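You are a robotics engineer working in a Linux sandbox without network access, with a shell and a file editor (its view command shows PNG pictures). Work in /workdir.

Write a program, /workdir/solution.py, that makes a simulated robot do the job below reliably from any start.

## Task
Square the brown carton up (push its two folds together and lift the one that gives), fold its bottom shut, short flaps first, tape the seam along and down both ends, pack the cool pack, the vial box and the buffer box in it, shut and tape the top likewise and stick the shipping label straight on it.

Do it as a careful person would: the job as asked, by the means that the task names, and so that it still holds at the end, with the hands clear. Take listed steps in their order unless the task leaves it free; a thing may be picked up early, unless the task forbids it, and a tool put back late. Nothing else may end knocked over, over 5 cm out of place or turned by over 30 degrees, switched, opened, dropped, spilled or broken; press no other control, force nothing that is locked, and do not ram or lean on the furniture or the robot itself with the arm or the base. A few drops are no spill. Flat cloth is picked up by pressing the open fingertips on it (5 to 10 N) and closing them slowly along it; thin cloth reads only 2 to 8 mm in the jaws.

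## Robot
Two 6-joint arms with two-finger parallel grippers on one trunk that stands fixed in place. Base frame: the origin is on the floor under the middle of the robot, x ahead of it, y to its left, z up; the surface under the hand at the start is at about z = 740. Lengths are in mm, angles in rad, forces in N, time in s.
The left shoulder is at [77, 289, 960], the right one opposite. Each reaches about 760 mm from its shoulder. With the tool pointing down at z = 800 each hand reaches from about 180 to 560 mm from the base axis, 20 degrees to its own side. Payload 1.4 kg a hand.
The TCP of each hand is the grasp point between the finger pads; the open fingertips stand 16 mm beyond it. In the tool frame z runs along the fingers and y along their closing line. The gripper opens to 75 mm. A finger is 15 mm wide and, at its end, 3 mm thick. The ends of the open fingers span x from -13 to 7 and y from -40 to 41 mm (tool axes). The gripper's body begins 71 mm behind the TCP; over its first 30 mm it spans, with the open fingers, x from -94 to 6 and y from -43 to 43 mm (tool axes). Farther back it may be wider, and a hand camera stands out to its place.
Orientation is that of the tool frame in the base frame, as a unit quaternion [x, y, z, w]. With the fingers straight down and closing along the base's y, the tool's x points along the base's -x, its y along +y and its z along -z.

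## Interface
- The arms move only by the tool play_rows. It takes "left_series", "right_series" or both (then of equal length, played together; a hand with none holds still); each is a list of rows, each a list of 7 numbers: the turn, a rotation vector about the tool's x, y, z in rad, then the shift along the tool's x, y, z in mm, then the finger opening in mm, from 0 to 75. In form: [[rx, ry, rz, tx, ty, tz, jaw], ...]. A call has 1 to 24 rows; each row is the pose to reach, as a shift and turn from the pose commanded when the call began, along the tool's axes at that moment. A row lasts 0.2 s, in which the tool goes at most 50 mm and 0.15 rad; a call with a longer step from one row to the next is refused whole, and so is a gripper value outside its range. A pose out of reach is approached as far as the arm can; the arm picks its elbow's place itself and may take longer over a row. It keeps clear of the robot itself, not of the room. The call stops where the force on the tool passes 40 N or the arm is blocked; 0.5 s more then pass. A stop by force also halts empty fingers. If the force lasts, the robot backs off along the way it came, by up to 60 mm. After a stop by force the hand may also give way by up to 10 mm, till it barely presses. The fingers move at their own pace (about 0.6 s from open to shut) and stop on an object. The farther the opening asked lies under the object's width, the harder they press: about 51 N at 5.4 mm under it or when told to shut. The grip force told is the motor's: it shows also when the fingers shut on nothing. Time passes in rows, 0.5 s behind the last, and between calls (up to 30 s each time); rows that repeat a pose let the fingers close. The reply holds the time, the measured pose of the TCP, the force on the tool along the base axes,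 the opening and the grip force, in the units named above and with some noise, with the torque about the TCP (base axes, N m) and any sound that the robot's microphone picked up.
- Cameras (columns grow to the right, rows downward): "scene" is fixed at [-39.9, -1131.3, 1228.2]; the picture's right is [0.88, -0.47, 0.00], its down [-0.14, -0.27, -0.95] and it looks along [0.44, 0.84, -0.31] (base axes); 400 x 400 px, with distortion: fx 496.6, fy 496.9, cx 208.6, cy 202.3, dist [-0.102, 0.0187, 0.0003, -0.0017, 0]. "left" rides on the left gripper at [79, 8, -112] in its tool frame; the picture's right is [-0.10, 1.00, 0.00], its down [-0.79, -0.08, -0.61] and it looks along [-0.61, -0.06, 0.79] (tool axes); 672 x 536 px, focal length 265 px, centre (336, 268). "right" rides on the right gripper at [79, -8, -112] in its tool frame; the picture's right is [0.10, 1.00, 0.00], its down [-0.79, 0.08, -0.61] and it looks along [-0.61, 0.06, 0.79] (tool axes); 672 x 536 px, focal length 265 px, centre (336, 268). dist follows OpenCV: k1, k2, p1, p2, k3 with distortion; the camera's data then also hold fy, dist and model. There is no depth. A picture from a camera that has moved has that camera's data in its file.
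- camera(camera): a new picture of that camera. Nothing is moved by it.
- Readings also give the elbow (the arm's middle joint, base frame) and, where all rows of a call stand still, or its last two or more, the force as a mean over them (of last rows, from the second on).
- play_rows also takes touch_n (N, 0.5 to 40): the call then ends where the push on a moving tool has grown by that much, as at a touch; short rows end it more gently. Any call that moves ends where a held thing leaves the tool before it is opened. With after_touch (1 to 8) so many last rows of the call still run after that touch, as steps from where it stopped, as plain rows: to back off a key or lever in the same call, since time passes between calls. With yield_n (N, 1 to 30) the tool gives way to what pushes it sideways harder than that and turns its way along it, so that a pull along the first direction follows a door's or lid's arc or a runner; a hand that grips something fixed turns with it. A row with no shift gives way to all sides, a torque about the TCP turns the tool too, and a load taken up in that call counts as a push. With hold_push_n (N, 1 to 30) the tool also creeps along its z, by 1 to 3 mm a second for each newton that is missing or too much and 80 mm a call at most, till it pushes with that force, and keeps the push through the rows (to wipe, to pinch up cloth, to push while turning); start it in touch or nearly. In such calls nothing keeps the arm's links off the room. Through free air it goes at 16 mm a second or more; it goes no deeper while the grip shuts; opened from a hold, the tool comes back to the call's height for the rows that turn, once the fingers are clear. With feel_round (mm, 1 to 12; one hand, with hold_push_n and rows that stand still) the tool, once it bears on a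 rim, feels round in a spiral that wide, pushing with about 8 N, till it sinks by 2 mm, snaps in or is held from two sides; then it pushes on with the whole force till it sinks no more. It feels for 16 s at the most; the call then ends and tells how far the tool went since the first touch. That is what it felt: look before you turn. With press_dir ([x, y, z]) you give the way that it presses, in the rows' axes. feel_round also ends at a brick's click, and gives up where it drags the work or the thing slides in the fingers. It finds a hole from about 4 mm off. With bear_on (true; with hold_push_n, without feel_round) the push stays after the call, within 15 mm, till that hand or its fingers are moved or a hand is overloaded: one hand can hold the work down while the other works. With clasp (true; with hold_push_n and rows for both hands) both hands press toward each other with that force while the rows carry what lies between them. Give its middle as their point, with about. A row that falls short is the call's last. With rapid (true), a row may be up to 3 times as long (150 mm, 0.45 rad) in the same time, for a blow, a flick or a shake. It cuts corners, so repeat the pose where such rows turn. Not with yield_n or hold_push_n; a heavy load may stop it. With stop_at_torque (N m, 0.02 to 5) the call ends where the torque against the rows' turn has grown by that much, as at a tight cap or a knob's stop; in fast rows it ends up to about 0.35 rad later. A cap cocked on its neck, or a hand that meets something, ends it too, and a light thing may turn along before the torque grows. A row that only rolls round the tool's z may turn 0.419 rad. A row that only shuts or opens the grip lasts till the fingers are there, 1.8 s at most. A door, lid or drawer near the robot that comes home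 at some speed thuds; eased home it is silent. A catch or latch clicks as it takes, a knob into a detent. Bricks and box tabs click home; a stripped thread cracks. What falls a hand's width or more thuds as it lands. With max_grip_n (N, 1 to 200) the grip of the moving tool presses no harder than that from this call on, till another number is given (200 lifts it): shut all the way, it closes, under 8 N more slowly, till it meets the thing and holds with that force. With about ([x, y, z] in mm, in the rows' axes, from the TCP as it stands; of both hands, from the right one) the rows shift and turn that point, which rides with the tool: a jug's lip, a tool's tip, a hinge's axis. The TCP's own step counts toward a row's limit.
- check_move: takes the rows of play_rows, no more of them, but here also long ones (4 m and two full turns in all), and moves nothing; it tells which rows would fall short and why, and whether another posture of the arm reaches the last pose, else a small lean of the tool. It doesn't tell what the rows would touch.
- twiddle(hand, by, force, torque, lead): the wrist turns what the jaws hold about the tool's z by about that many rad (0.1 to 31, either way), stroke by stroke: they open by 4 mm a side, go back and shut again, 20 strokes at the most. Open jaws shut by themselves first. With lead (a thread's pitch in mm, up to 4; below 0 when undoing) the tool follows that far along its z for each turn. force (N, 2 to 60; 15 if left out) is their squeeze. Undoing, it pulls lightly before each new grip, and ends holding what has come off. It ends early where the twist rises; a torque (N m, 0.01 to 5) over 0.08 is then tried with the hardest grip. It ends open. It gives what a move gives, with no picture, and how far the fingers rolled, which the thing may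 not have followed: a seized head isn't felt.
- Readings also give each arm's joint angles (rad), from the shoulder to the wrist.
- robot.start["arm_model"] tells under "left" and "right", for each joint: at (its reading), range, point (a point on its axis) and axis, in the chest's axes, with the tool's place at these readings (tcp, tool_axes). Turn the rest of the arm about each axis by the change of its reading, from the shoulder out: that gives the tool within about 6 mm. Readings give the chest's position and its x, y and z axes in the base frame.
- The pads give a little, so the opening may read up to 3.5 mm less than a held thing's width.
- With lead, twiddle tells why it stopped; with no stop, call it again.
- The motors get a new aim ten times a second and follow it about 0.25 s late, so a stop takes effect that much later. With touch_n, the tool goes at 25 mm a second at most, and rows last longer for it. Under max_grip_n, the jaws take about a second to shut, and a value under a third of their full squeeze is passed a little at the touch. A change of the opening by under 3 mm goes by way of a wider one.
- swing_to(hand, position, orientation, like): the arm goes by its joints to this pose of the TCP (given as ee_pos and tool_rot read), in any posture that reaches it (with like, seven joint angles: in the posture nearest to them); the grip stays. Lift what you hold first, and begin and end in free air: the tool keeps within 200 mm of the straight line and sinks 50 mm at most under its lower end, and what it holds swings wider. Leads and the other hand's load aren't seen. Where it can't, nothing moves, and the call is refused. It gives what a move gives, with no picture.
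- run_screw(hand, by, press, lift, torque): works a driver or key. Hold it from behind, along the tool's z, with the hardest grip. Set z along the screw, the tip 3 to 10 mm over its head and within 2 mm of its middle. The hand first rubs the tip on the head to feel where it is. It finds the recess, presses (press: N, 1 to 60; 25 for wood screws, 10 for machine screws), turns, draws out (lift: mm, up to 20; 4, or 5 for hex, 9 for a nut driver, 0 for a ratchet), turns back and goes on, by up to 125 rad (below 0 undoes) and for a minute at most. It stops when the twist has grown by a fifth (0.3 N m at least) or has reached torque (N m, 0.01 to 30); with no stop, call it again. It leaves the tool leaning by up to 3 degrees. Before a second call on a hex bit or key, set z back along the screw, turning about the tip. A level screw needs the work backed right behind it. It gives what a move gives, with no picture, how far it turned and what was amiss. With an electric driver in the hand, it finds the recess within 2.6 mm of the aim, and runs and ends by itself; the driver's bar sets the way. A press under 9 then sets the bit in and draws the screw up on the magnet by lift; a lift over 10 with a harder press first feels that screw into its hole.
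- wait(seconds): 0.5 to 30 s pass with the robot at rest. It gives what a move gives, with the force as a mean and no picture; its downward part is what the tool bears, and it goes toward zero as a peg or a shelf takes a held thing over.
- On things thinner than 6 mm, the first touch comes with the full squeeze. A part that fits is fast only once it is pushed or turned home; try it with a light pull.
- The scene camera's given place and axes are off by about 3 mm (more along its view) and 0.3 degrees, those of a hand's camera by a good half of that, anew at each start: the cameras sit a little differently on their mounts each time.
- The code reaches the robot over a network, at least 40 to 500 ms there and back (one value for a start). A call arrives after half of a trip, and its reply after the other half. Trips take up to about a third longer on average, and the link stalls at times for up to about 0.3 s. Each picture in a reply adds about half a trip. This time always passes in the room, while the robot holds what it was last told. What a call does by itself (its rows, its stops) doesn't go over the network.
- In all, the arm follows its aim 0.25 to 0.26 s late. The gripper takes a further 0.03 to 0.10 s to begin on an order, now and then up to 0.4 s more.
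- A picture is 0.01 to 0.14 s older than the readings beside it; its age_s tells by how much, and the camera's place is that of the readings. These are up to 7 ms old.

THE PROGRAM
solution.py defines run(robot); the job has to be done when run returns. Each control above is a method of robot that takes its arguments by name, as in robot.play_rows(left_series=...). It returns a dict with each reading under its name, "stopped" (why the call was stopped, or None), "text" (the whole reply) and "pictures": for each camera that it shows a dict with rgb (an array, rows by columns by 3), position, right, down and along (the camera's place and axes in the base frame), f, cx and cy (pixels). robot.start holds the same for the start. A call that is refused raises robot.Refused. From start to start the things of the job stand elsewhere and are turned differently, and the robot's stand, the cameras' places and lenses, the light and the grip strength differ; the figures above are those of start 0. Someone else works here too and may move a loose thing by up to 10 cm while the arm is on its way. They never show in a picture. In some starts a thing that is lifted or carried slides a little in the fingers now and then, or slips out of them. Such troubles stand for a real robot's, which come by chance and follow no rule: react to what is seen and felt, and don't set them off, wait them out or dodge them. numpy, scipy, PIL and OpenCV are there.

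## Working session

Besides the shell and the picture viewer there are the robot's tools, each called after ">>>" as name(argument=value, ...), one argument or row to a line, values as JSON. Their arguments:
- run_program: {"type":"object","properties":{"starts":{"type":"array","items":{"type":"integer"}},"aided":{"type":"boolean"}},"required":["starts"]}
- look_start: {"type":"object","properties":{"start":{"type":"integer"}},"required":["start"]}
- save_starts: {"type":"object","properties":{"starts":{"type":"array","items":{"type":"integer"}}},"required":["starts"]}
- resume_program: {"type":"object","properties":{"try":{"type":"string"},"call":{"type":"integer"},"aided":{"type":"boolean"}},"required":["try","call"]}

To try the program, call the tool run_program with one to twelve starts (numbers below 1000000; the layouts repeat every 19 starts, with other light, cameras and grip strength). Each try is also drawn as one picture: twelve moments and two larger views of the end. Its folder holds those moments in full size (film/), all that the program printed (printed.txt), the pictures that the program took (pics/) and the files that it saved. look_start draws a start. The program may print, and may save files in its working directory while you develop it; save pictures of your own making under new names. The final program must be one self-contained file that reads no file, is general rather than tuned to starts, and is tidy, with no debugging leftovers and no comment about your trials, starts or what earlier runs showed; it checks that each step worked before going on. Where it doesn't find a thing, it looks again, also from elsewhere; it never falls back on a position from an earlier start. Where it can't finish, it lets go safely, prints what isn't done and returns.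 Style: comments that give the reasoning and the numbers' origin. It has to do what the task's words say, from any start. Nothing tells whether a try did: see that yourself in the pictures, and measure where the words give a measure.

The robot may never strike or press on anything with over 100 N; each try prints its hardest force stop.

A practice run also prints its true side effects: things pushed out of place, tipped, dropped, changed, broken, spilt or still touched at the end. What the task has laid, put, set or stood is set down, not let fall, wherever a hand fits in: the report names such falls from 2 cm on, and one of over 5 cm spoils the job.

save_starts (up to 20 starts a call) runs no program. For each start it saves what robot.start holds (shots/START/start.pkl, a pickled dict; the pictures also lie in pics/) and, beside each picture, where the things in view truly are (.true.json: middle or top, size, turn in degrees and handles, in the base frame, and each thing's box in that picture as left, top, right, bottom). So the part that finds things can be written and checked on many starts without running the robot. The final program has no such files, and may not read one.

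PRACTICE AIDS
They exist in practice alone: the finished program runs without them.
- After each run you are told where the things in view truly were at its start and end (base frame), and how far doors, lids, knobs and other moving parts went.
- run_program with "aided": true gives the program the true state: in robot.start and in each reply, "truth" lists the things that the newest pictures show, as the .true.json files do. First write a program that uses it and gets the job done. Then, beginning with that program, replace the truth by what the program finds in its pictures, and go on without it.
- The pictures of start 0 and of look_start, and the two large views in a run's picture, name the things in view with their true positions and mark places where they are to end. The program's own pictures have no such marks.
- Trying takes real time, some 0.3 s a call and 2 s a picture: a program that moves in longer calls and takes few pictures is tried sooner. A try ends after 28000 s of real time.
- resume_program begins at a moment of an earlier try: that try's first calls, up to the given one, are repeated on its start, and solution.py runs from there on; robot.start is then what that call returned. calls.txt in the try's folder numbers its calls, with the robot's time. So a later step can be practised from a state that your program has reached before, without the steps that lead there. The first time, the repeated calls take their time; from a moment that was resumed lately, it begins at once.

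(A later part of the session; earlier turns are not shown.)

```bash
cd /workdir; cat src/f_finding.py
```

```text
# ------------------------------------------------------------ finding things

def patches(mask, points, smallest):
    """The connected patches of a mask with at least so many mm², the largest first, as xy points."""
    labels, count = ndimage.label(mask)
    cell = np.linalg.norm(points[1, 0] - points[0, 0]) ** 2
    sizes = np.bincount(labels.ravel(), minlength=count + 1)[1:] * cell
    return [points[labels == k + 1][:, :2] for k in np.argsort(-sizes) if sizes[k] >= smallest]


def oblong(patch):
    """The frame (x along it) and the sides of the least rectangle round a patch."""
    centre, sides, angle = cv2.minAreaRect(patch.astype(np.float32))
    return Pose((*centre, TABLE), rz(rad(angle + 90 * (sides[1] > sides[0])))), sorted(sides, reverse=True)


def closed(mask, cells):
    return cv2.morphologyEx(mask.astype(np.uint8), cv2.MORPH_CLOSE, np.ones((cells, cells))) > 0


def nearest(views, point, count):
    """The views that show a point best."""
    def merit(view):
        seen = view.sample(view.rgb, plane(Pose(point), (-60, -60), (61, 61), 30))[1].mean()
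        sight = view.pose.p - point
        return seen * sight[2] / np.linalg.norm(sight) ** 2
    return sorted(views, key=merit, reverse=True)[:count]


def best_fit(guesses, views, least_support, **options):
    shapes = [fit(guess, nearest(views, guess.frame.p, 5), **options) for guess in guesses]
    return max((shape for shape in shapes if shape.support >= least_support), key=lambda shape: shape.support, default=None)


def find_flat(views):
    grid = whole_table(8)
    mask = cv2.morphologyEx(np.uint8(vote(views, 'card', grid) > 0.55), cv2.MORPH_OPEN, np.ones((9, 9))) > 0
    for patch in patches(mask, grid, 30000)[:1]:
        # Things that touch it may spoil the patch, so lay its known size over that at all angles.
        cells = patch[::7]
        def cover(yaw):
            local = cells @ rz(yaw)[:2, :2]
            middle = np.median(local, axis=0)
            return (np.abs(local - middle) < (125, 185)).all(axis=1).sum(), rz(yaw)[:2, :2] @ middle
        yaw = max(rad(np.arange(-90, 90)), key=lambda yaw: cover(yaw)[0])
        middle = Pose((*cover(yaw)[1], TABLE), rz(yaw))
        flat = best_fit([Flat(middle @ Pose((0, 75, 0)))], views, 0.35)
        if flat is None:
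            return None
        # The slits between the upper flaps lie 35 mm off the middle, toward the left fold.
        middle = flat.frame @ Pose((0, -75, 12))
        def slit(frame):
            grid = plane(frame, (-120, 23), (121, 48), 1)
            shade = [view.sample(view.rgb[..., 0], grid) for view in nearest(views, frame.p, 6)]
            rows = np.vstack([light[seen.all(axis=1) & (np.abs(np.arange(-120, 121)) > 56)] for light, seen in shade]) + 1.0
            return np.mean(1 - rows[:, 8:17].min(axis=1) / np.median(rows, axis=1)) if len(rows) else 0
        middle = max((middle, middle @ Pose(R=rz(np.pi))), key=slit)
        return fit(Flat(middle @ Pose((0, 75, 0))), nearest(views, middle.p, 8), (6, 4, 3))
    return None


def find_item(name, views, fallen):
    """The item as it lay at first or, after a fall, on any of its three faces; or None."""
    (length, width, height), _, colour = ITEMS[name]
    grid = whole_table(height)
    mask = closed(vote(views, colour, grid) > 0.5, 5)
    best = None
    for patch in patches(mask, grid, 250 if colour == 'purple' else 900)[:2]:
        frame, _ = oblong(patch)
        # The vial box is found by its stripe, which runs along one edge.
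        shifts = (-21, 21) if colour == 'purple' else (0,)
        for size in ((length, width, height), (length, height, width), (width, height, length))[:3 if fallen else 1]:
            guesses = [Item(frame @ Pose((0, shift, 0)), name, size) for shift in shifts]
            item = best_fit(guesses, views, 0.3, reaches=(14, 10, 7, 5, 4, 3))
            if item and (best is None or item.support > best.support + 0.12):
                best = item
    return best


def find_gun(views, fallen):
    grid = whole_table(45)
    red = patches(vote(views, 'red', grid) > 0.5, grid, 900)[:4]
    guesses = []
    for hub, handle in itertools.permutations(red, 2):
        way = hub.mean(axis=0) - handle.mean(axis=0)
        if 80 < np.linalg.norm(way) < 170 and oblong(handle)[1][0] / oblong(handle)[1][1] > oblong(hub)[1][0] / oblong(hub)[1][1]:
            turn = rz(np.arctan2(way[1], way[0]) - np.arctan2(26, 125))
            guesses.append(Gun(Pose(np.r_[hub.mean(axis=0), TABLE] - turn @ Gun.HUB, turn)))
    if fallen:
        return best_fit(guesses, views, 0.7) or find_fallen_gun(views)
    return best_fit(guesses, views, 0.4)


def fit_fallen_gun(guess, views):
    """It is taken to lean on something only where that fits clearly better."""
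    level = fit(guess, views)
    tilted = level.moved(level.frame)
    tilted.spread = np.r_[level.spread[:3], 25, 0.25, 0.25]
    fit(tilted, views).spread = level.spread
    return tilted if tilted.support > level.support + 0.12 and tilted.x[3] > -8 else level


def find_fallen_gun(views):
    """For each way to rest, lays points inside its handle, roll and roller over the table at all angles."""
    inside = np.array([(x, y, 29) for x, y in ((-145, -18), (-95, -18), (-45, -18), (83, 8), (37, 54), (37, -38), (-9, 8), (143, -52))])
    guesses = []
    for rests_on in FallenGun.TURNS:
        points, options = FallenGun(Pose(), rests_on).lie @ inside, []
        shares = [vote(views, 'red' if k < 3 else 'red or tape', whole_table(point[2])) for k, point in enumerate(points)]
        for turn in map(rz, rad(np.arange(0, 360, 12))):
            score = cv2.blur(sum(np.roll(share, np.int32(-(turn @ point)[:2] / 2), (0, 1)) for share, point in zip(shares, points)), (7, 7))
            options.append((score.max(), np.unravel_index(score.argmax(), score.shape), turn))
        for _, at, turn in sorted(options, key=lambda option: -option[0])[:3]:
            guesses.append(FallenGun(Pose(whole_table()[at], turn), rests_on))
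    guns = [fit_fallen_gun(guess, views) for guess in guesses]
    # Tape on the carton has the roll's colour, but nothing else has the handle's.
    guns = [gun for gun in guns if gun.support > gun.enough
            and vote(views, 'red', plane(gun.frame @ gun.lie @ Pose(inside[1]), (-40, -2), (41, 3))).mean() > 0.45]
    return max(guns, key=lambda gun: gun.support, default=None)


def find_label(views):
    """White paper of the label's size, with none round it."""
    grid = whole_table(Label.HEIGHT)
    paper = np.float32(vote(views, 'paper', grid))
    x, y = np.meshgrid(*[np.arange(-90, 91, 2.0)] * 2, indexing='ij')
    options = []
    for yaw in rad(np.arange(-60, 61, 5)):
        along, across = np.abs(np.cos(yaw) * x + np.sin(yaw) * y), np.abs(np.cos(yaw) * y - np.sin(yaw) * x)
        inner = (along < 57) & (across < 38)
        rim = (along < 72) & (across < 53) & ~inner
        score = cv2.filter2D(paper, -1, np.float32(inner / inner.sum() - rim / rim.sum()), borderType=cv2.BORDER_REPLICATE)
        at = np.unravel_index(score.argmax(), score.shape)
        options.append((score[at], Pose(grid[at], rz(yaw))))
    score, frame = max(options, key=lambda option: option[0])
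    return best_fit([Label(frame)], views, Label.enough, reaches=(8, 6, 4, 3, 3)) if score > 0.5 else None


def find_box(views, stance, flaps):
    """The squared carton, from the patch that all views see as cardboard a little over the table."""
    grid = whole_table(40)
    mask = cv2.morphologyEx(np.uint8(vote(views, 'card', grid) > 0.8), cv2.MORPH_OPEN, np.ones((15, 15))) > 0
    guesses = [Box(Pose((*np.median(patch, axis=0), TABLE), rz(yaw)), stance, flaps)
               for patch in patches(mask, grid, 12000)[:2] for yaw in rad(np.arange(-75, 90, 30))]
    return best_fit(guesses, views, 0.5, reaches=(40, 30, 24, 16, 10, 6, 4, 3))


def find_leaflet(views, pairs):
    """The leaning plane that holds the most of the matched spots behind the work."""
    pairs = pairs[np.abs(ray_misses(views, pairs)[0]) < 1.5]
    places, turns = np.array([view.pose.p for view in views]), np.array([view.pose.R for view in views])
    i, j = pairs[:, :2].astype(int).T
    a, b = np.einsum('nij,nj->ni', turns[i], pairs[:, 2:5]), np.einsum('nij,nj->ni', turns[j], pairs[:, 5:])
    normal = np.cross(a, b)
    square = (normal ** 2).sum(axis=1)
    spots = (places[i] + a * ((np.cross(places[j] - places[i], b) * normal).sum(axis=1) / (square + 1e-9))[:, None])[square > 0.04]
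    spots = spots[((spots > (450, -600, TABLE + 15)) & (spots < (950, 600, TABLE + 290))).all(axis=1)]
    best = 40, None
    for turn in (rz(yaw) @ ry(lean) for yaw in rad(np.arange(-40, 41)) for lean in rad(np.arange(14, 38, 2))):
        counts = np.histogram(spots @ turn[:, 0], np.arange(-300, 900, 3))[0]
        counts = counts[1:] + counts[:-1]
        best = max(best, (counts.max(), (turn, 3 * counts.argmax() - 297)), key=lambda option: option[0])
    if best[1] is None:
        return None
    turn, depth = best[1]
    local = spots @ turn
    across = np.percentile(local[np.abs(local[:, 0] - depth) < 4, 1], (1, 99))
    # It is 420 mm wide and 300 mm long up its slope, and its foot stands out by 10 mm.
    foot = turn @ (depth, across.mean(), (TABLE - turn[2, 0] * depth) / turn[2, 2])
    half = max(210, 420 - np.ptp(across) / 2 - 20)
    return Block(Pose(foot, turn), (-10, -half, -100), (150, half, 305))


class Ground:
    """Where things may be put: the table, where it is bare or only the job's things stand on it."""

    def __init__(self, views, things):
        self.grid = whole_table()
        cells = np.c_[self.grid.reshape(-1, 3), np.zeros(self.grid[..., 0].size)]
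        taken = np.min([thing.gaps(cells) for thing in things], axis=0).reshape(self.grid.shape[:2]) < 25
        bare = cv2.morphologyEx(np.uint8(vote(views, 'table', self.grid) > 0.3), cv2.MORPH_OPEN, np.ones((5, 5))) > 0
        labels, _ = ndimage.label(bare | taken)
        bare &= labels == np.bincount(labels[labels > 0]).argmax()
        table = np.zeros(bare.shape, np.uint8)
        cv2.fillConvexPoly(table, cv2.convexHull(cv2.findNonZero(np.uint8(bare))), 1)
        # Whatever else stands there shows edges from all sides, even if it has the table's colour.
        free = (table > 0) & closed(taken | bare & (vote(views, 'smooth', self.grid) > 0.12), 7)
        labels, _ = ndimage.label(~free)
        free |= (np.bincount(labels.ravel()) < 150)[labels]
        self.room = self.distances(free)

    @staticmethod
    def distances(free):
        return 2 * cv2.distanceTransform(np.pad(np.uint8(free), 1), cv2.DIST_L2, cv2.DIST_MASK_PRECISE)[1:-1, 1:-1]

    def cells(self, balls):
        return (balls[..., :2] - self.grid[0, 0, :2]) / 2

    def room_among(self, balls, height):
        """For each cell, the distance to the nearest of these balls below a height."""
        taken, over = np.zeros(self.room.shape, np.uint8), np.maximum(balls[:, 2] - TABLE - height, 0)
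        for (row, column), radius, rise in zip(np.round(self.cells(balls)).astype(int), balls[:, 3], over):
            if rise <= radius:
                cv2.circle(taken, (int(column), int(row)), int(np.sqrt(radius ** 2 - rise ** 2) / 2), 1, -1)
        return self.distances(~closed(taken, 13))

    def gaps(self, balls, room=None):
        return ndimage.map_coordinates(self.room if room is None else room, np.moveaxis(self.cells(balls), -1, 0), order=0)

    def gap(self, balls):
        return self.gaps(balls).min()
```

```bash
cd /workdir; cat src/d_shapes.py; cat tmp/t31.py; cat dev/rv.py
```

```text
# -------------------------------------------------------------------- shapes

class Shape:
    """Convex solids of one colour whose place follows from the parameters x: x, y, yaw, the
    height over the nominal one, and any more that a kind of shape adds."""
    colour = 'card'
    enough = 0.6    # the share of its outline that has to be found
    blocks = None, []       # the bounds, and the parameters for which they were worked out

    def __init__(self, frame, *more):
        self.x = np.r_[frame.p[:2], frame.yaw, 0.0, more]
        self.spread = np.r_[30, 30, 0.3, 0.3, [0.3] * len(more)]
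        self.support = 0.0      # the share of its outline that the last fit found in the pictures

    @property
    def frame(self):
        return Pose((*self.x[:2], TABLE + self.x[3]), rz(self.x[2]))

    def parts(self):
        raise NotImplementedError

    def solids(self):
        frame = self.frame
        return [frame @ part for part in self.parts()]

    def slopes(self):
        """The derivatives of the solids' corners by each parameter."""
        here, other, slopes = np.vstack(self.solids()), copy.copy(self), []
        for step in np.eye(len(self.x)) / 1000:
            other.x = self.x + step
            slopes.append(1000 * (np.vstack(other.solids()) - here))
        return np.array(slopes)

    def bounds(self):
        """The room that it takes up, as the arguments of Blocks in its own frame."""
        points = np.vstack(self.parts())
        return [(points.min(axis=0), points.max(axis=0))]

    def gaps(self, balls):
        if not np.array_equal(self.x, self.blocks[0]):
            self.blocks = self.x.copy(), [Block(self.frame, *bound) for bound in self.bounds()]
        return np.min([block.gaps(balls) for block in self.blocks[1]], axis=0)

    def gap(self, balls):
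        return self.gaps(balls).min()

    def balls(self):
        return np.vstack([Block(Pose(), *bound).balls() for bound in self.bounds()])

    def moved(self, frame):
        other = copy.copy(self)
        other.x = np.r_[frame.p[:2], frame.yaw, frame.p[2] - TABLE, self.x[4:]]
        return other


# The carton: 220 x 150 x 101 mm inside, of 3.5 mm board. Its long flaps hinge 50.7 mm from the
# middle plane and its short ones 47 mm, so that they lie under the long ones; all are 76 mm long.
LONG, SHORT, BOARD, FLAP = 110.0, 75.0, 3.5, 75.8
LONG_HINGE, SHORT_HINGE = 50.7, 47.0
LEFT_FOLD, RIGHT_FOLD = 111.5, -261.5
SHUT = (np.pi / 2,) * 4


class Flat(Shape):
    """The flat carton. Its frame lies under the long wall that rests on the table, with y
    toward the fold at that wall's end."""

    @property
    def middle(self):
        return self.frame @ Pose((0, -SHORT, 0))

    def parts(self):
        def panel(half, a, b):      # a, b: y and middle height of its two ends
            return np.array([(x, y, z + up) for x in (-half, half) for y, z in (a, b) for up in (-1.75, 1.75)])
        wall, long_end, short_end = LONG_HINGE, LONG_HINGE + FLAP, SHORT_HINGE + FLAP
        return [panel(wall, (LEFT_FOLD, 3.5), (-40, 10.6)), panel(wall, (-40, 10.6), (RIGHT_FOLD, 9)),
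                panel(long_end, (107, 1.75), (-107, 1.75)), panel(long_end, (-43, 10.6), (-257, 10.6)),
                panel(short_end, (107, 5.3), (-37, 10.4)), panel(short_end, (-113, 1.9), (-257, 7))]


class Box(Shape):
    """The squared carton, with y along it. More parameters: its skew, and the angles of the
    upper left, right, near and far flaps (0 upright, pi / 2 shut). It stands on its open lower
    flaps ('stilts'), on a shut end ('upright'), or lies on a long wall with the upper end
    toward the robot ('lying') or, with the far end shut, likewise ('lying shut')."""
    enough = 0.7

    def __init__(self, frame, stance, flaps=(0, 0, 0, 0)):
        super().__init__(frame, 0.0, *flaps)
        self.stance = stance
        self.spread[4:] = 0.1, 0.15, 0.15, 0.15, 0.15

    def with_flaps(self, flaps):
        box = self.moved(self.frame)
        box.x[5:] = flaps
        return box

    def skewed(self, skew):
        """The lying carton, leaning by this angle on the same lower wall."""
        box = self.moved(self.frame @ Pose((0, SHORT * (np.sin(skew) - np.sin(self.x[4])), 0)))
        box.x[4] = skew
        return box

    @property
    def middle(self):
        height = {'stilts': LONG_HINGE + FLAP, 'upright': LONG_HINGE + 1.5}.get(self.stance, SHORT * np.cos(self.x[4]) + BOARD)
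        return self.frame + height * Z

    @property
    def lid(self):
        """The middle of the upper end, on the face of its shut flaps."""
        return self.middle + (LONG_HINGE + 3) * Z

    @property
    def bottom(self):
        """Like lid, for the end that is shut first."""
        quarters = {'lying': -1, 'stilts': 0, 'lying shut': 1, 'upright': 2}[self.stance]
        return self.middle @ Pose(R=ry(quarters * np.pi / 2)) @ Pose((0, 0, LONG_HINGE + 3))

    def end_for_end(self):
        """The carton that fills the same room with its shut bottom at the other end."""
        stance, shift = {'lying': ('lying shut', FLAP), 'stilts': ('upright', 0),
                         'lying shut': ('lying', -FLAP), 'upright': ('stilts', 0)}[self.stance]
        return Box(self.frame @ Pose((shift, 0, 0)), stance, SHUT if stance in ('lying', 'stilts') else np.zeros(4))

    def parts(self):
        u, v = SHORT + BOARD, LONG + BOARD
        parts = [corners((-u, -v, -LONG_HINGE), (u, v, LONG_HINGE - 1))]
        ends = [(1, self.x[5:])] + [(-1, np.zeros(4))] * (self.stance in ('stilts', 'lying'))
        for up, angles in ends:
            for (out, reach, half, hinge), angle in zip(
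                    ((Y, LONG, SHORT - 3, SHORT_HINGE), (-Y, LONG, SHORT - 3, SHORT_HINGE),
                     (-X, SHORT, LONG - 3, LONG_HINGE), (X, SHORT, LONG - 3, LONG_HINGE)), angles):
                along, face = up * np.cos(angle) * Z - np.sin(angle) * out, np.cos(angle) * out + up * np.sin(angle) * Z
                basis = np.array([along, face, cross(out, Z)])
                parts.append(reach * out + up * hinge * Z + corners((0, 0, -half), (FLAP, BOARD, half)) @ basis)
        shear = np.array([[np.cos(self.x[4]), 0, 0], [np.sin(self.x[4]), 1, 0], [0, 0, 1]])
        turn = ry(-np.pi / 2) if self.stance.startswith('lying') else np.eye(3)
        return [part @ (turn @ shear).T + (self.middle.p - self.frame.p) for part in parts]


# Length, width and height as they lie at first; the colour of the outline and the one to search for.
ITEMS = {'cool pack': ((113, 55, 24), 'blue', 'blue'), 'vial box': ((105, 52, 40), 'white', 'purple'),
         'buffer box': ((85, 46, 36), 'yellow or dark', 'yellow')}


class Item(Shape):
    enough, weight, balance = 0.4, 1.0, np.zeros(3)

    def __init__(self, frame, name, size=None):
        super().__init__(frame)
        self.name, self.size, self.colour = name, vec(*(size or ITEMS[name][0])), ITEMS[name][1]
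        self.width = self.size[1]

    def parts(self):
        return [corners(self.size * (-0.5, -0.5, 0), self.size * (0.5, 0.5, 1))]

    def bounds(self):
        # The cool pack's cap stands out of one of its ends by 9 mm.
        size = self.size + 18 * (self.size == 113)
        return [(size * (-0.5, -0.5, 0), size * (0.5, 0.5, 1))]


def drum(centre, radius, low, high):
    turn = np.arange(20) * np.pi / 10
    return np.array([(centre[0] + radius * np.cos(a), centre[1] + radius * np.sin(a), z) for a in turn for z in (low, high)])


class Gun(Shape):
    """The red hub and handle of the tape gun as it lies on its side, with x from handle to roller."""
    colour = 'red'
    name, width = 'tape gun', 22.0
    HUB, ROLLER = vec(37, 8, 54), vec(143, -52, 29)
    weight, balance = 6.0, vec(15, -5, 25)      # N, from the arm's sag under it; and where that acts

    def parts(self):
        return [drum(self.HUB, 37, 53, 54), corners((-152, -27, 13), (-24, -9, 45))]

    def bounds(self):
        return [((37, 8, 0), (37, 8, 58), 55), ((-152, -28, 0), (-24, -7, 45)), ((-45, -25, 0), (0, 25, 5)),
                ((80, -45, 0), (115, 0, 54)), ((115, -64, 0), (155, -28, 54))]


class FallenGun(Shape):
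    """The roll, handle and roller of a gun that has slipped. Two more parameters are its pitch
    and roll, in case it leans on something."""
    colour, name, weight, enough = 'red or tape', Gun.name, Gun.weight, 0.33     # its side plate may hide half of it
    PARTS = [drum(Gun.HUB, 55, 4, 54), corners((-152, -27, 13), (-24, -9, 45)), drum(Gun.ROLLER, 11.5, 4, 54)]
    # It rests on its side, on its roll or roller together with the handle's end, on both of those, or on its hub.
    TURNS = {'side': np.eye(3), 'roll': ry(-rad(21.4)) @ rx(-np.pi / 2), 'roller': ry(-rad(6.9)) @ rx(np.pi / 2),
             'both': ry(rad(50.4)) @ rx(-np.pi / 2), 'hub': rx(np.pi)}

    def __init__(self, frame, rests_on):
        super().__init__(frame, 0.0, 0.0)
        self.spread[4:] = 0.003
        self.rests_on, self.level = rests_on, self.touching(self.TURNS[rests_on])
        self.width, self.balance = Gun.width if rests_on in ('side', 'hub') else 32.0, self.level @ Gun.balance

    @property
    def lie(self):
        """The gun's own frame, told in this shape's."""
        return Pose(self.level.p, ry(self.x[4]) @ rx(self.x[5]) @ self.level.R)

    @classmethod
    def touching(cls, turn):
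        """The gun's own frame, so turned, when its lowest point is at height zero."""
        points = np.vstack(cls.PARTS + [drum(Gun.HUB, 15, 0, 58)])
        return Pose(-Z * (points @ turn[2]).min(), turn)

    def parts(self):
        return [self.lie @ part for part in self.PARTS]

    def bounds(self):
        return [(part.min(axis=0) - (0, 4, 0), part.max(axis=0) + (0, 4, 0)) for part in self.parts()]


class Label(Shape):
    """The label on its feeder; x runs along it from the end that stands free."""
    colour = 'paper'
    HEIGHT = 75.0

    def parts(self):
        return [corners((-57, -38, self.HEIGHT - 0.1), (57, 38, self.HEIGHT))]

    def bounds(self):
        return [((-34, -60, 0), (86, 60, self.HEIGHT)), ((-57, -38, self.HEIGHT - 3), (0, 38, self.HEIGHT))]


def outline(view, solids):
    """Points on the solids' common outline, each as a blend of two corners, with its outward normal."""
    cover, found, first = np.zeros((HIGH, WIDE), np.uint8), [], 0
    for solid in solids:
        pixels, near = np.clip(view.project(solid), -9000, 9000), view.depth(solid) < 20
        hull = cv2.convexHull(pixels.astype(np.float32), returnPoints=False).ravel()
        cv2.fillConvexPoly(cover, np.round(pixels[hull] * 8).astype(np.int32), 1, shift=3)
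        for a, b in zip(hull, np.roll(hull, -1)):
            count = min(int(np.linalg.norm(pixels[b] - pixels[a]) / 5 + 0.5), 60)
            if count and not (near[a] or near[b]):
                normal = unit(pixels[b] - pixels[a])[::-1] * (1, -1)
                found += [(first + a, first + b, (k + 0.5) / count, *normal) for k in range(count)]
        first += len(solid)
    found = np.reshape(found, (-1, 5))
    blend = np.zeros((len(found), first))
    blend[np.arange(len(found)), found[:, 0].astype(int)] = 1 - found[:, 2]
    blend[np.arange(len(found)), found[:, 1].astype(int)] = found[:, 2]
    pixels, normals = view.project(blend @ np.vstack(solids)), found[:, 3:]
    keep = ((pixels > 4) & (pixels < (WIDE - 5, HIGH - 5))).all(axis=1)
    for out, blocked in ((2.5, cover > 0), (0, view.hidden)):
        column, row = np.round(pixels[keep] + out * normals[keep]).astype(int).T
        keep[keep] = ~blocked[row, column]
    return blend[keep], pixels[keep], normals[keep]


def outline_misses(view, shape, slopes, reach):
    """How far (pixels) the shape's outline lies beyond the colour's edge, where one is within
    reach; the derivatives of that by the parameters and by the view's turn and shift; and the
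    number of outline points in sight."""
    solids = shape.solids()
    blend, pixels, normals = outline(view, solids)
    if not len(pixels):
        return np.zeros(0), np.zeros((0, len(shape.x))), np.zeros((0, 6)), 0
    steps = np.arange(-int(2 * reach) - 5, int(2 * reach) + 6) / 2
    lines = (pixels[:, None] + normals[:, None] * steps[:, None]).astype(np.float32)
    sure, contrast, hidden = (cv2.remap(image, lines, None, cv2.INTER_LINEAR, borderMode=cv2.BORDER_REPLICATE).astype(float)
                              for image in (*view.tone(shape.colour), view.hidden.view(np.uint8)))
    fall = np.maximum(contrast[:, 3:-7] - contrast[:, 7:-3], 0)
    real = (sure[:, :-10] - sure[:, 10:] > 115) & (hidden[:, :-10] + hidden[:, 10:] == 0)
    fall = fall * real
    best = (fall * np.exp(-(steps[5:-5] / reach) ** 2)).argmax(axis=1)
    around = fall * (np.abs(np.arange(fall.shape[1]) - best[:, None]) <= 3)
    around = np.maximum(around - 0.5 * around.max(axis=1, keepdims=True), 0)
    found = around.sum(axis=1) > 0
    miss = -(around[found] @ steps[5:-5]) / around[found].sum(axis=1)

    points, normals = blend[found] @ np.vstack(solids), normals[found]
    local = (points - view.pose.p) @ view.pose.R
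    by_point = np.c_[normals, -(normals * local[:, :2]).sum(axis=1) / local[:, 2]] @ view.pose.R.T * view.f / local[:, 2:]
    by_shape = (by_point * (blend[found] @ slopes)).sum(axis=2).T
    by_view = np.c_[np.cross(by_point, points - view.pose.p) / 1000, -by_point]
    return miss, by_shape, by_view, len(pixels)


def fit(shape, views, reaches=(24, 16, 10, 6, 4, 3, 3)):
    """Moves the shape onto its outline in the views, and notes how much of that it finds. Each
    view may be off by a little of its own: 2 mrad and 0.7 mm."""
    first, count = shape.x.copy(), len(shape.x)
    for reach in reaches:
        normal, gradient = np.diag(shape.spread ** -2.0), (shape.x - first) / shape.spread ** 2
        good, total, by_corner = 0, 0, shape.slopes()
        for view in views:
            miss, by_shape, by_view, seen = outline_misses(view, shape, by_corner, reach)
            weight = 0.5 / (1 + (2.5 * miss / reach) ** 2) / max(1, reach / 4)
            slopes = np.c_[by_shape, by_view]
            both, pull = slopes.T @ (slopes * weight[:, None]), slopes.T @ (weight * miss)
            share = np.linalg.solve(both[count:, count:] + np.diag([1 / 4] * 3 + [2] * 3), both[count:, :count]).T
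            normal += both[:count, :count] - share @ both[count:, :count]
            gradient += pull[:count] - share @ pull[count:]
            good, total = good + (np.abs(miss) < 2.5).sum(), total + seen
        shape.x -= np.linalg.solve(normal, gradient)
    shape.support = good / max(total, 25)
    return shape
exec(open('/workdir/dev/rv.py').read())
import time
for a in sys.argv[1:]:
    d,n=a.split(':'); vs=list(rviews(d,int(n)-3,int(n)).values()); t=time.time(); g=find_gun(vs,True); T=[v.truth.get('red tape gun') for v in vs]
    T=next(({k:t.get(k) for k in('centre','yaw','tilt')} for t in T if t),None)
    if isinstance(g,FallenGun): print(a,len(vs),g.rests_on,'s%.2f'%g.support,(g.frame@g.lie@(0,0,29)).round(),deg(g.x[[2,4,5]]).round(),T,'%.1fs'%(time.time()-t))
    else: print(a,len(vs),g and g.support,T)
exec(open('/workdir/dev/data.py').read())
def rviews(d,a=0,b=99999):
    """views of a run by call number"""
    S=pickle.load(open(f'/workdir/runs/{d}/views.pkl','rb'))
    files=[f for f in sorted(glob.glob(f'/workdir/runs/{d}/pics/*.png'),key=lambda f:int(os.path.basename(f).split('_')[0])) if '/000_' not in f]
    files=files[len(files)-len(S):] if len(files)>=len(S) else None
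    out={}
    for s,f in zip(S,files):
        if a<=s['n']<=b:
            assert s['hand'] in f
            arm=Arm.__new__(Arm); arm.hand=s['hand']; arm.side=SIDE[arm.hand]; arm.errors=ArmErrors(arm.hand); arm.errors.x=s['x']; arm.white=s['white']
            v=View.__new__(View); v.arm=arm; v.rgb=np.array(Image.open(f).convert('RGB')); v.f=s['f']; v.q=s['q']; v.lean=s['lean']; v.weight=s['weight']; v.tones={}
            v.hidden=cv2.imdecode(s['hidden'],0)>0; v.update(); v.truth=s['truth']; v.things=pickle.loads(s['things']); v.n=s['n']; out[s['n']]=v
    return out
def true_box(T,stance):
    l,r=(vec(*T[f'brown carton {k} wall']['centre']) for k in('left','right')); d=l-r
    yaw=wrap(np.arctan2(d[1],d[0])-np.pi/2,np.pi); m=(l+r)/2
    return Box(Pose((*m[:2],TABLE),rz(yaw)),stance)
def rstate(d,n):
    S=[pickle.loads(s) for s in pickle.load(open(f'/workdir/runs/{d}/states.pkl','rb')).values()]
    s=min(S,key=lambda s:abs(s['n']-n)); b=Body.__new__(Body); b.arms=s['arms']; b.both=b.left,b.right=tuple(b.arms.values()); b.things=s['things']; b.heard=[]
    return b,s
def synth(b,arm,pose):
    v=View.__new__(View); v.arm=arm; v.f=265.; v.q=arm.joints(pose); v.lean=np.zeros(6); v.weight=arm.weight(v.q); v.update(); arm.width=75; v.hidden=v.robot_mask(b); return v
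def info(v,shape):
    solids=shape.solids(); blend,pixels,normals=outline(v,solids); count=len(shape.x)
    if not len(pixels): return np.zeros((count,count)),0
    points=blend@np.vstack(solids); local=(points-v.pose.p)@v.pose.R
    bp=np.c_[normals,-(normals*local[:,:2]).sum(axis=1)/local[:,2]]@v.pose.R.T*v.f/local[:,2:]
    S=np.c_[(bp*(blend@shape.slopes())).sum(axis=2).T,np.cross(bp,points-v.pose.p)/1000,-bp]
    B=S.T@S*0.1
    sh=np.linalg.solve(B[count:,count:]+np.diag([1/36]*3+[1/4]*3),B[count:,:count]).T
    return B[:count,:count]-sh@B[count:,:count],len(pixels)
```

```bash
cd /workdir; cat src/j_tape.py src/z_job.py
```

```text
# -------------------------------------------------------------------- taping

# Grips on the gun's handle. The wrist reaches the one for taping only once the gun lies turned
# to the left, so the other one carries it to such a station and home again.
CARRY, GRIP = Pose((-76, -18, 28), DOWN), Pose((-38, -18, 28), axes(-Z, X))
GUN_JAW = 60.0
ROLLER_RADIUS = 11.5
WALL = -(LONG + BOARD + ROLLER_RADIUS)      # the roller's middle while it touches the right end wall


def gun_frame(lid, y, z):
    """The gun upright in the seam's plane, leaning 5 degrees to the right, with its roller at y, z of the lid."""
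    turn = rx(rad(5)) @ np.column_stack([-Z, -Y, -X])
    return lid @ Pose(vec(0, y, z) - turn @ Gun.ROLLER, turn)


def take_gun(body, *grips):
    """By the first of these grips that is in reach."""
    for _ in range(4):
        gun = body.things[Gun.name]
        grip = max(grips, key=lambda grip: min(body.right.room(gun.frame @ grip), 0.05))
        if isinstance(gun, Gun) and pick(body, Gun.name, body.right, grip, GUN_JAW):
            return
    raise Failed('the tape gun cannot be taken')


def gauge_gun(body):
    """Measures by its hub how far the gun has slid in the fingers."""
    right, level = body.right, Pose((0, 0, TABLE))
    view, gun = snap_view(body, right), Gun(level)
    view.pose = level @ right.grasp.inv() @ right.errors.mount()
    gun.spread[:4] = 12, 1, 0.01, 8
    if fit(gun, [view], (60, 40, 24, 16, 10, 6, 4)).support > 0.4:
        right.hold(right.thing, right.grasp @ level.inv() @ gun.frame)
    check_hold(right)


def hold_down(body):
    """Lays the left hand's fingers across the seam of the shut carton."""
    left, B = body.left, hinge_frame(body.things['carton'])
    travel(body, {left: left.eased(flap_pose(left, B, 90, 48) + (0, 60, 15))}, 0)
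    confirm(body, 'carton', left)
    body.move({left: [flap_pose(left, B, 90, off) for off in (33, 15)]}, 20)
    body.settle(left)
    body.press({left: (FLAP_POINT['left'], [(flap_pose(left, B, 90, off), -force * Z)
                                            for off, force in ((9, 0), (5, 1), (3, 4), (3, 10), (3, 16))])})


def tape_half(body):
    """With the left hand on the lid: rolls tape up the right end wall and along the seam to 30 mm
    beyond its middle, tears it off there and lays the gun down again."""
    left, right = body.both
    lid, on_lid = body.things['carton'].lid, left.meant
    take_gun(body, GRIP)
    station, aside = right.thing.frame, TABLE + 143 - lid.p[2]      # low, in case it slips, but over the feeder

    def at(y, z):
        return right.carrying(gun_frame(lid, y, z))

    def roll(rows, held=False):
        plans = {right: (right.grasp @ Gun.ROLLER, [(at(y, z), lid.R @ (0, along, up)) for y, z, along, up in rows])}
        if held:    # 24 N on the lid keep the carton from sliding or tipping under the roller's 7.5 N
            plans[left] = FLAP_POINT['left'], [(on_lid, lid.R @ (0, -0.4 * row[2], -24)) for row in rows]
        body.press(plans)

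    def on_top(ys):
        return [(y, ROLLER_RADIUS, 1, -8) for y in ys]

    def roller():
        return lid.inv() @ right.pose @ right.grasp @ Gun.ROLLER

    body.move({right: [right.eased(right.meant + 40 * Z), at(-260, aside)]}, 25)
    gauge_gun(body)
    body.move({right: [at(-165, -20), at(WALL - 14, -52)]}, 25)
    body.settle(right, within=2)
    # The tape sticks from about 5 N on. Under 7.5 N the wrist gives so far that a call ending there counts as blocked.
    roll([(WALL - off, -52, force, 0) for off, force in ((8, 0), (2, 0.5), (0, 3), (0, 7), (0, 7.5))]
         + [(WALL, z, 7.5, 1.5) for z in np.linspace(-46, -16, 6)] + [(WALL, -14, force, 1.5) for force in (7, 5, 3.5)], held=True)
    # The roller cannot climb over the edge under pressure, so it goes round that in the air, against
    # the tape's pull of about 1 N. It lands well on the long flaps, which end 6 mm short of the wall.
    wall = np.clip(roller()[1], WALL - 3, WALL + 8)
    body.heard.clear()
    roll([(wall + y, z, along, 1) for y, z, along in ((0, -12, 3), (-3, -9, 0), (-5, 0, 0), (-5, 10, 0), (-4, 19, 0), (-2, 21, 0))], held=True)
    body.settle(right, within=3, tries=2)
    roll([(wall + y, z, 1, 0.5) for y, z in ((5, 21), (13, 21), (21, 20), (26, 18))], held=True)
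    body.settle(right, within=3, tries=1)
    roll([(wall + 26, z, 1, -force) for z, force in ((14, 0), (ROLLER_RADIUS, 1), (ROLLER_RADIUS, 4), (ROLLER_RADIUS, 7))]
         + on_top([wall + 26]), held=True)
    if roller()[2] < -8 or 'snap' in str(body.heard):
        raise Failed('the roller has not come over the edge')
    roll(on_top(np.linspace(wall + 31, -45, 9)))
    body.press({left: (FLAP_POINT['left'], [(on_lid + up * Z, -force * Z) for up, force in ((0, 16), (0, 8), (2, 1), (10, 0), (28, 0))])})
    body.move({left: [left.eased(on_lid + (-18, 90, 62))]})
    roll(on_top(np.linspace(-39, 30, 12)))
    # Lifting the gun and taking it back draws the tape over the blade.
    roll([(30, z, 0, -force) for z, force in ((ROLLER_RADIUS, 4), (12, 0), (25, 0), (45, 0))])
    body.move({right: [at(-140, 70), at(-260, aside + 20), right.eased(right.carrying(station) + 110 * Z)]}, 25)
    put(body, right, station, GUN_JAW)


def redder(face, views, start, cells):
    """For cells of 24 mm along both sides of a face's middle line: how much redder they are than
    the card beside a 48 mm tape. Bare card in the shade comes too near to the tape's own colour.
    The best view counts, since in another one the gloss may wash the tape out."""
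    grid, best = plane(face, (-56, start), (57, start + 24 * cells)), np.zeros((2, cells))
    for view in views:
        colours, seen = view.sample(view.rgb, grid)
        if (face.inv() @ view.pose.p)[2] > 40:
            redness = np.log((colours[..., 0] + 4.0) / (colours[..., 2] + 4.0)).reshape(57, cells, 12)
            for side, half in enumerate((redness[:28], redness[:28:-1])):
                contrast = np.median(half[21:], axis=(0, 2)) - np.median(half[:10], axis=(0, 2))
                best[side] = np.maximum(best[side], contrast * (seen.reshape(57, cells, 12).mean(axis=(0, 2)) > 0.9))
    return best


def tail_shows(end, views):
    """How clearly tape comes down the wall at the left of one of the carton's ends."""
    return redder(end @ Pose((0, LONG + BOARD, 0), rx(-np.pi / 2)), views, 10, 1).min()


def taped_halves(box, views):
    """For the left and the right half: whether tape lies on both sides of the seam all along it,
    and down the end wall. Tape gives a contrast of 0.4 or more on the lid and 0.16 on a wall; card 0.05."""
    return [redder(lid, views, 4, 4).min() > 0.2 and tail_shows(lid, views) > 0.1
            for lid in (box.lid, box.lid @ Pose(R=rz(np.pi)))]


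def measure_taped(body, *guesses):
    """Like measure, for the carton with only its bottom taped. Its outline is the same with the
    ends exchanged, so the tape's tails have to tell which end is which."""
    box, views = measure(body, *guesses)

    def tails(box):
        return sum(tail_shows(box.bottom @ Pose(R=rz(turn)), views) for turn in (0, np.pi))

    if tails(box.end_for_end()) > tails(box) + 0.1:
        measure(body, box.end_for_end())


def in_place(box, place):
    return abs(box.frame.yaw) < rad(7) and np.linalg.norm(box.frame.p - place) < 20


def align(body, place):
    """Brings the carton square to the robot and to its place, if it stands too far off."""
    for _ in range(4):
        box = body.things['carton']
        if in_place(box, place):
            return
        steer(body, place, -box.frame.yaw, *END_WALLS)
        measure(body, body.things['carton'])
    raise Failed('the carton cannot be brought to its place')


def seal(body, place, packed):
    """Shuts and tapes the upper end. The gun reaches the right end only, so the carton is turned
    round between the halves. Over an empty carton the short flaps are bent so far that they
    stay level; over a packed one they have to be held."""
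    bent = False
    for _ in range(12):
        box, views = measure(body, body.things['carton'])
        left, right = taped_halves(box, views)
        if left or right:
            box.x[5:] = SHUT
        long_open = box.x[7:].max() < rad(25)
        if left and right:
            return
        if right and abs(box.frame.yaw) < rad(15) and np.linalg.norm(box.frame.p - place) < 35:
            steer(body, place, rad(120) - box.frame.yaw, *LONG_WALLS)
        elif not in_place(box, place):
            steer(body, place, -box.frame.yaw, *END_WALLS)
        elif left:
            hold_down(body)
            tape_half(body)
        elif long_open and (not bent or box.x[5:7].min() < rad(25)):
            fold_short_flaps(body, 103 if packed else 152)
            bent = True
        else:
            fold_long_flaps(body, packed and long_open)
            tape_half(body)
    raise Failed('the tape does not hold')


# ------------------------------------------------------------------- the job

def survey(body, plan, again):
    """Looks the table over with both hands, learns the arms' errors from that, and finds the things."""
    body.things = dict(UNSEEN)
    rest(body, body.left)
    views = []
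    for arm in (body.right, body.left):
        for pose in survey_poses(body, arm):
            travel(body, {arm: pose}, OPEN)
            views.append(snap_view(body, arm))
        rest(body, arm)
    pairs = match_spots(views)
    if calibrate(body, views, pairs) < 0.2:
        raise Failed('the pictures do not agree')
    for arm in body.both:
        balance(arm, views)
    found = {name: find(name, views) for name in ('carton', Gun.name, 'label', *ITEMS)}
    calibrate(body, views, pairs, [thing for name, thing in found.items() if thing and name not in ITEMS], (3, 2, 1.5, 1, 1, 1))
    for name, thing in found.items():
        if thing is None:
            found[name] = search(body, name, vec(430, 0, TABLE), body.both, fallen=False)
        elif name in ITEMS:
            fit(thing, nearest(views, thing.frame.p, 5), (5, 4, 3))
    ground = Ground(views, found.values())
    body.things = dict(found, leaflet=find_leaflet(views, pairs) or UNSEEN['leaflet'])
    return Plan(body, ground)


def square_up(body, plan, again):
    if isinstance(body.things['carton'], Flat):
        if again:
            review(body)
            if isinstance(body.things[Gun.name], FallenGun):
                recover_gun(body, plan)
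        make_room(body, plan)
        F = body.things['carton'].frame
        stop = push_folds_together(body, F)
        body.things['carton'] = Box(F, 'lying')
        raise_walls(body, F, 1, stop, 15)
    # A small skew goes when the carton is clasped and its flaps are shut; a greater one is bent out.
    for _ in range(3):
        box = body.things['carton']
        box, _ = measure(body, *[box.skewed(rad(skew)) for skew in (0, -25, 25, -55, -85)])
        if abs(box.x[4]) < rad(10):
            return
        if box.x[4] < -rad(78):
            body.things['carton'] = Flat(box.skewed(0).frame)
            raise Failed('the carton has fallen flat again')
        bend_again(body, box)
    raise Failed('the carton does not stay square')


def tip_till(body, plan, stance, look_again):
    for _ in range(7):
        box = body.things['carton']
        if box.stance == stance:
            return
        goal = Box(plan.places[NEXT_STANCE[box.stance]], NEXT_STANCE[box.stance], box.x[5:] * (box.stance == 'lying'))
        if min(clasp_swing(arm, box, goal)[0] for arm in body.both) < 0.08:
            goal = box.moved(plan.places[box.stance])       # first to where the wrists can make the turn
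        clasp(body, goal)
        look_again(body, goal, box)
    raise Failed('the carton cannot be tipped')


def seal_bottom(body, plan, again):
    if again:
        measure(body, body.things['carton'])
        recover_gun(body, plan)
    tip_till(body, plan, 'stilts', measure)
    station_gun(body, plan)
    seal(body, plan.places['stilts'].p, packed=False)


def turn_over(body, plan, again):
    measure_taped(body, body.things['carton'])
    tip_till(body, plan, 'upright', measure_taped)
    align(body, plan.places['upright'].p)


def pack_items(body, plan, again):
    for name in list(BERTHS)[len(plan.packed):]:
        measure(body, body.things['carton'])
        pack(body, plan, name, again)
        plan.packed.append(name)
        again = False


def seal_top(body, plan, again):
    if again:
        recover_gun(body, plan)
    station_gun(body, plan)
    seal(body, plan.places['upright'].p, packed=True)


def label_carton(body, plan, again):
    frame = stuck_label(body)
    if frame is None:
        if not body.right.pinching:
            align(body, plan.places['upright'].p)
            peel(body)
        stick(body)
        frame = stuck_label(body)
    if frame:
        smooth(body, frame)
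        frame = stuck_label(body)
    if frame is None or abs(wrap(frame.yaw - body.things['carton'].frame.yaw, np.pi / 2)) > rad(8):
        raise Failed('the label does not lie straight on the lid')


def return_gun(body, plan, again):
    if body.right.pinching:
        unpeel(body)
    if again:
        recover_gun(body, plan)
    for _ in range(3):
        gun = refind(body, Gun.name, look_round(body, body.things[Gun.name].frame.p, 300, [body.right]), [body.right])
        if max(gun.frame.gap(plan.home or gun.frame) / vec(20, rad(10))) < 1:
            return
        if body.right.room(gun.frame @ CARRY) < 0.05:
            station_gun(body, plan)
        take_gun(body, CARRY)
        put(body, body.right, plan.home, GUN_JAW)
    raise Failed('the tape gun is not back in its place')


STEPS = [('squaring the carton up', square_up), ('shutting and taping its bottom', seal_bottom),
         ('turning it over', turn_over), ('packing the three items', pack_items),
         ('shutting and taping its top', seal_top), ('sticking the label on', label_carton)]


def attempt(body, step, plan):
    """Tries a step, getting the hands clear after each failure. Things may slip or be moved
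    several times within one step. Returns whether it worked, and its result."""
    for troubles in range(8):
        try:
            return True, step(body, plan, troubles > 0)
        except (Failed, body.robot.Refused) as why:
            print('Trouble:', why)
        get_clear(body)
    return False, None


def get_clear(body):
    for _ in range(3):
        try:
            return let_go(body)
        except (Failed, body.robot.Refused) as why:
            print('Trouble in getting clear:', why)


def run(robot):
    body = Body(robot)
    left_over = [name for name, _ in STEPS]
    surveyed, plan = attempt(body, survey, None)
    if surveyed:
        for name, step in STEPS:
            if not attempt(body, step, plan)[0]:
                break
            left_over.remove(name)
        if not attempt(body, return_gun, plan)[0]:
            left_over.append('putting the tape gun back')
    get_clear(body)
    print('Not done: ' + '; '.join(left_over) if left_over else 'The carton is packed, taped and labelled.')
```

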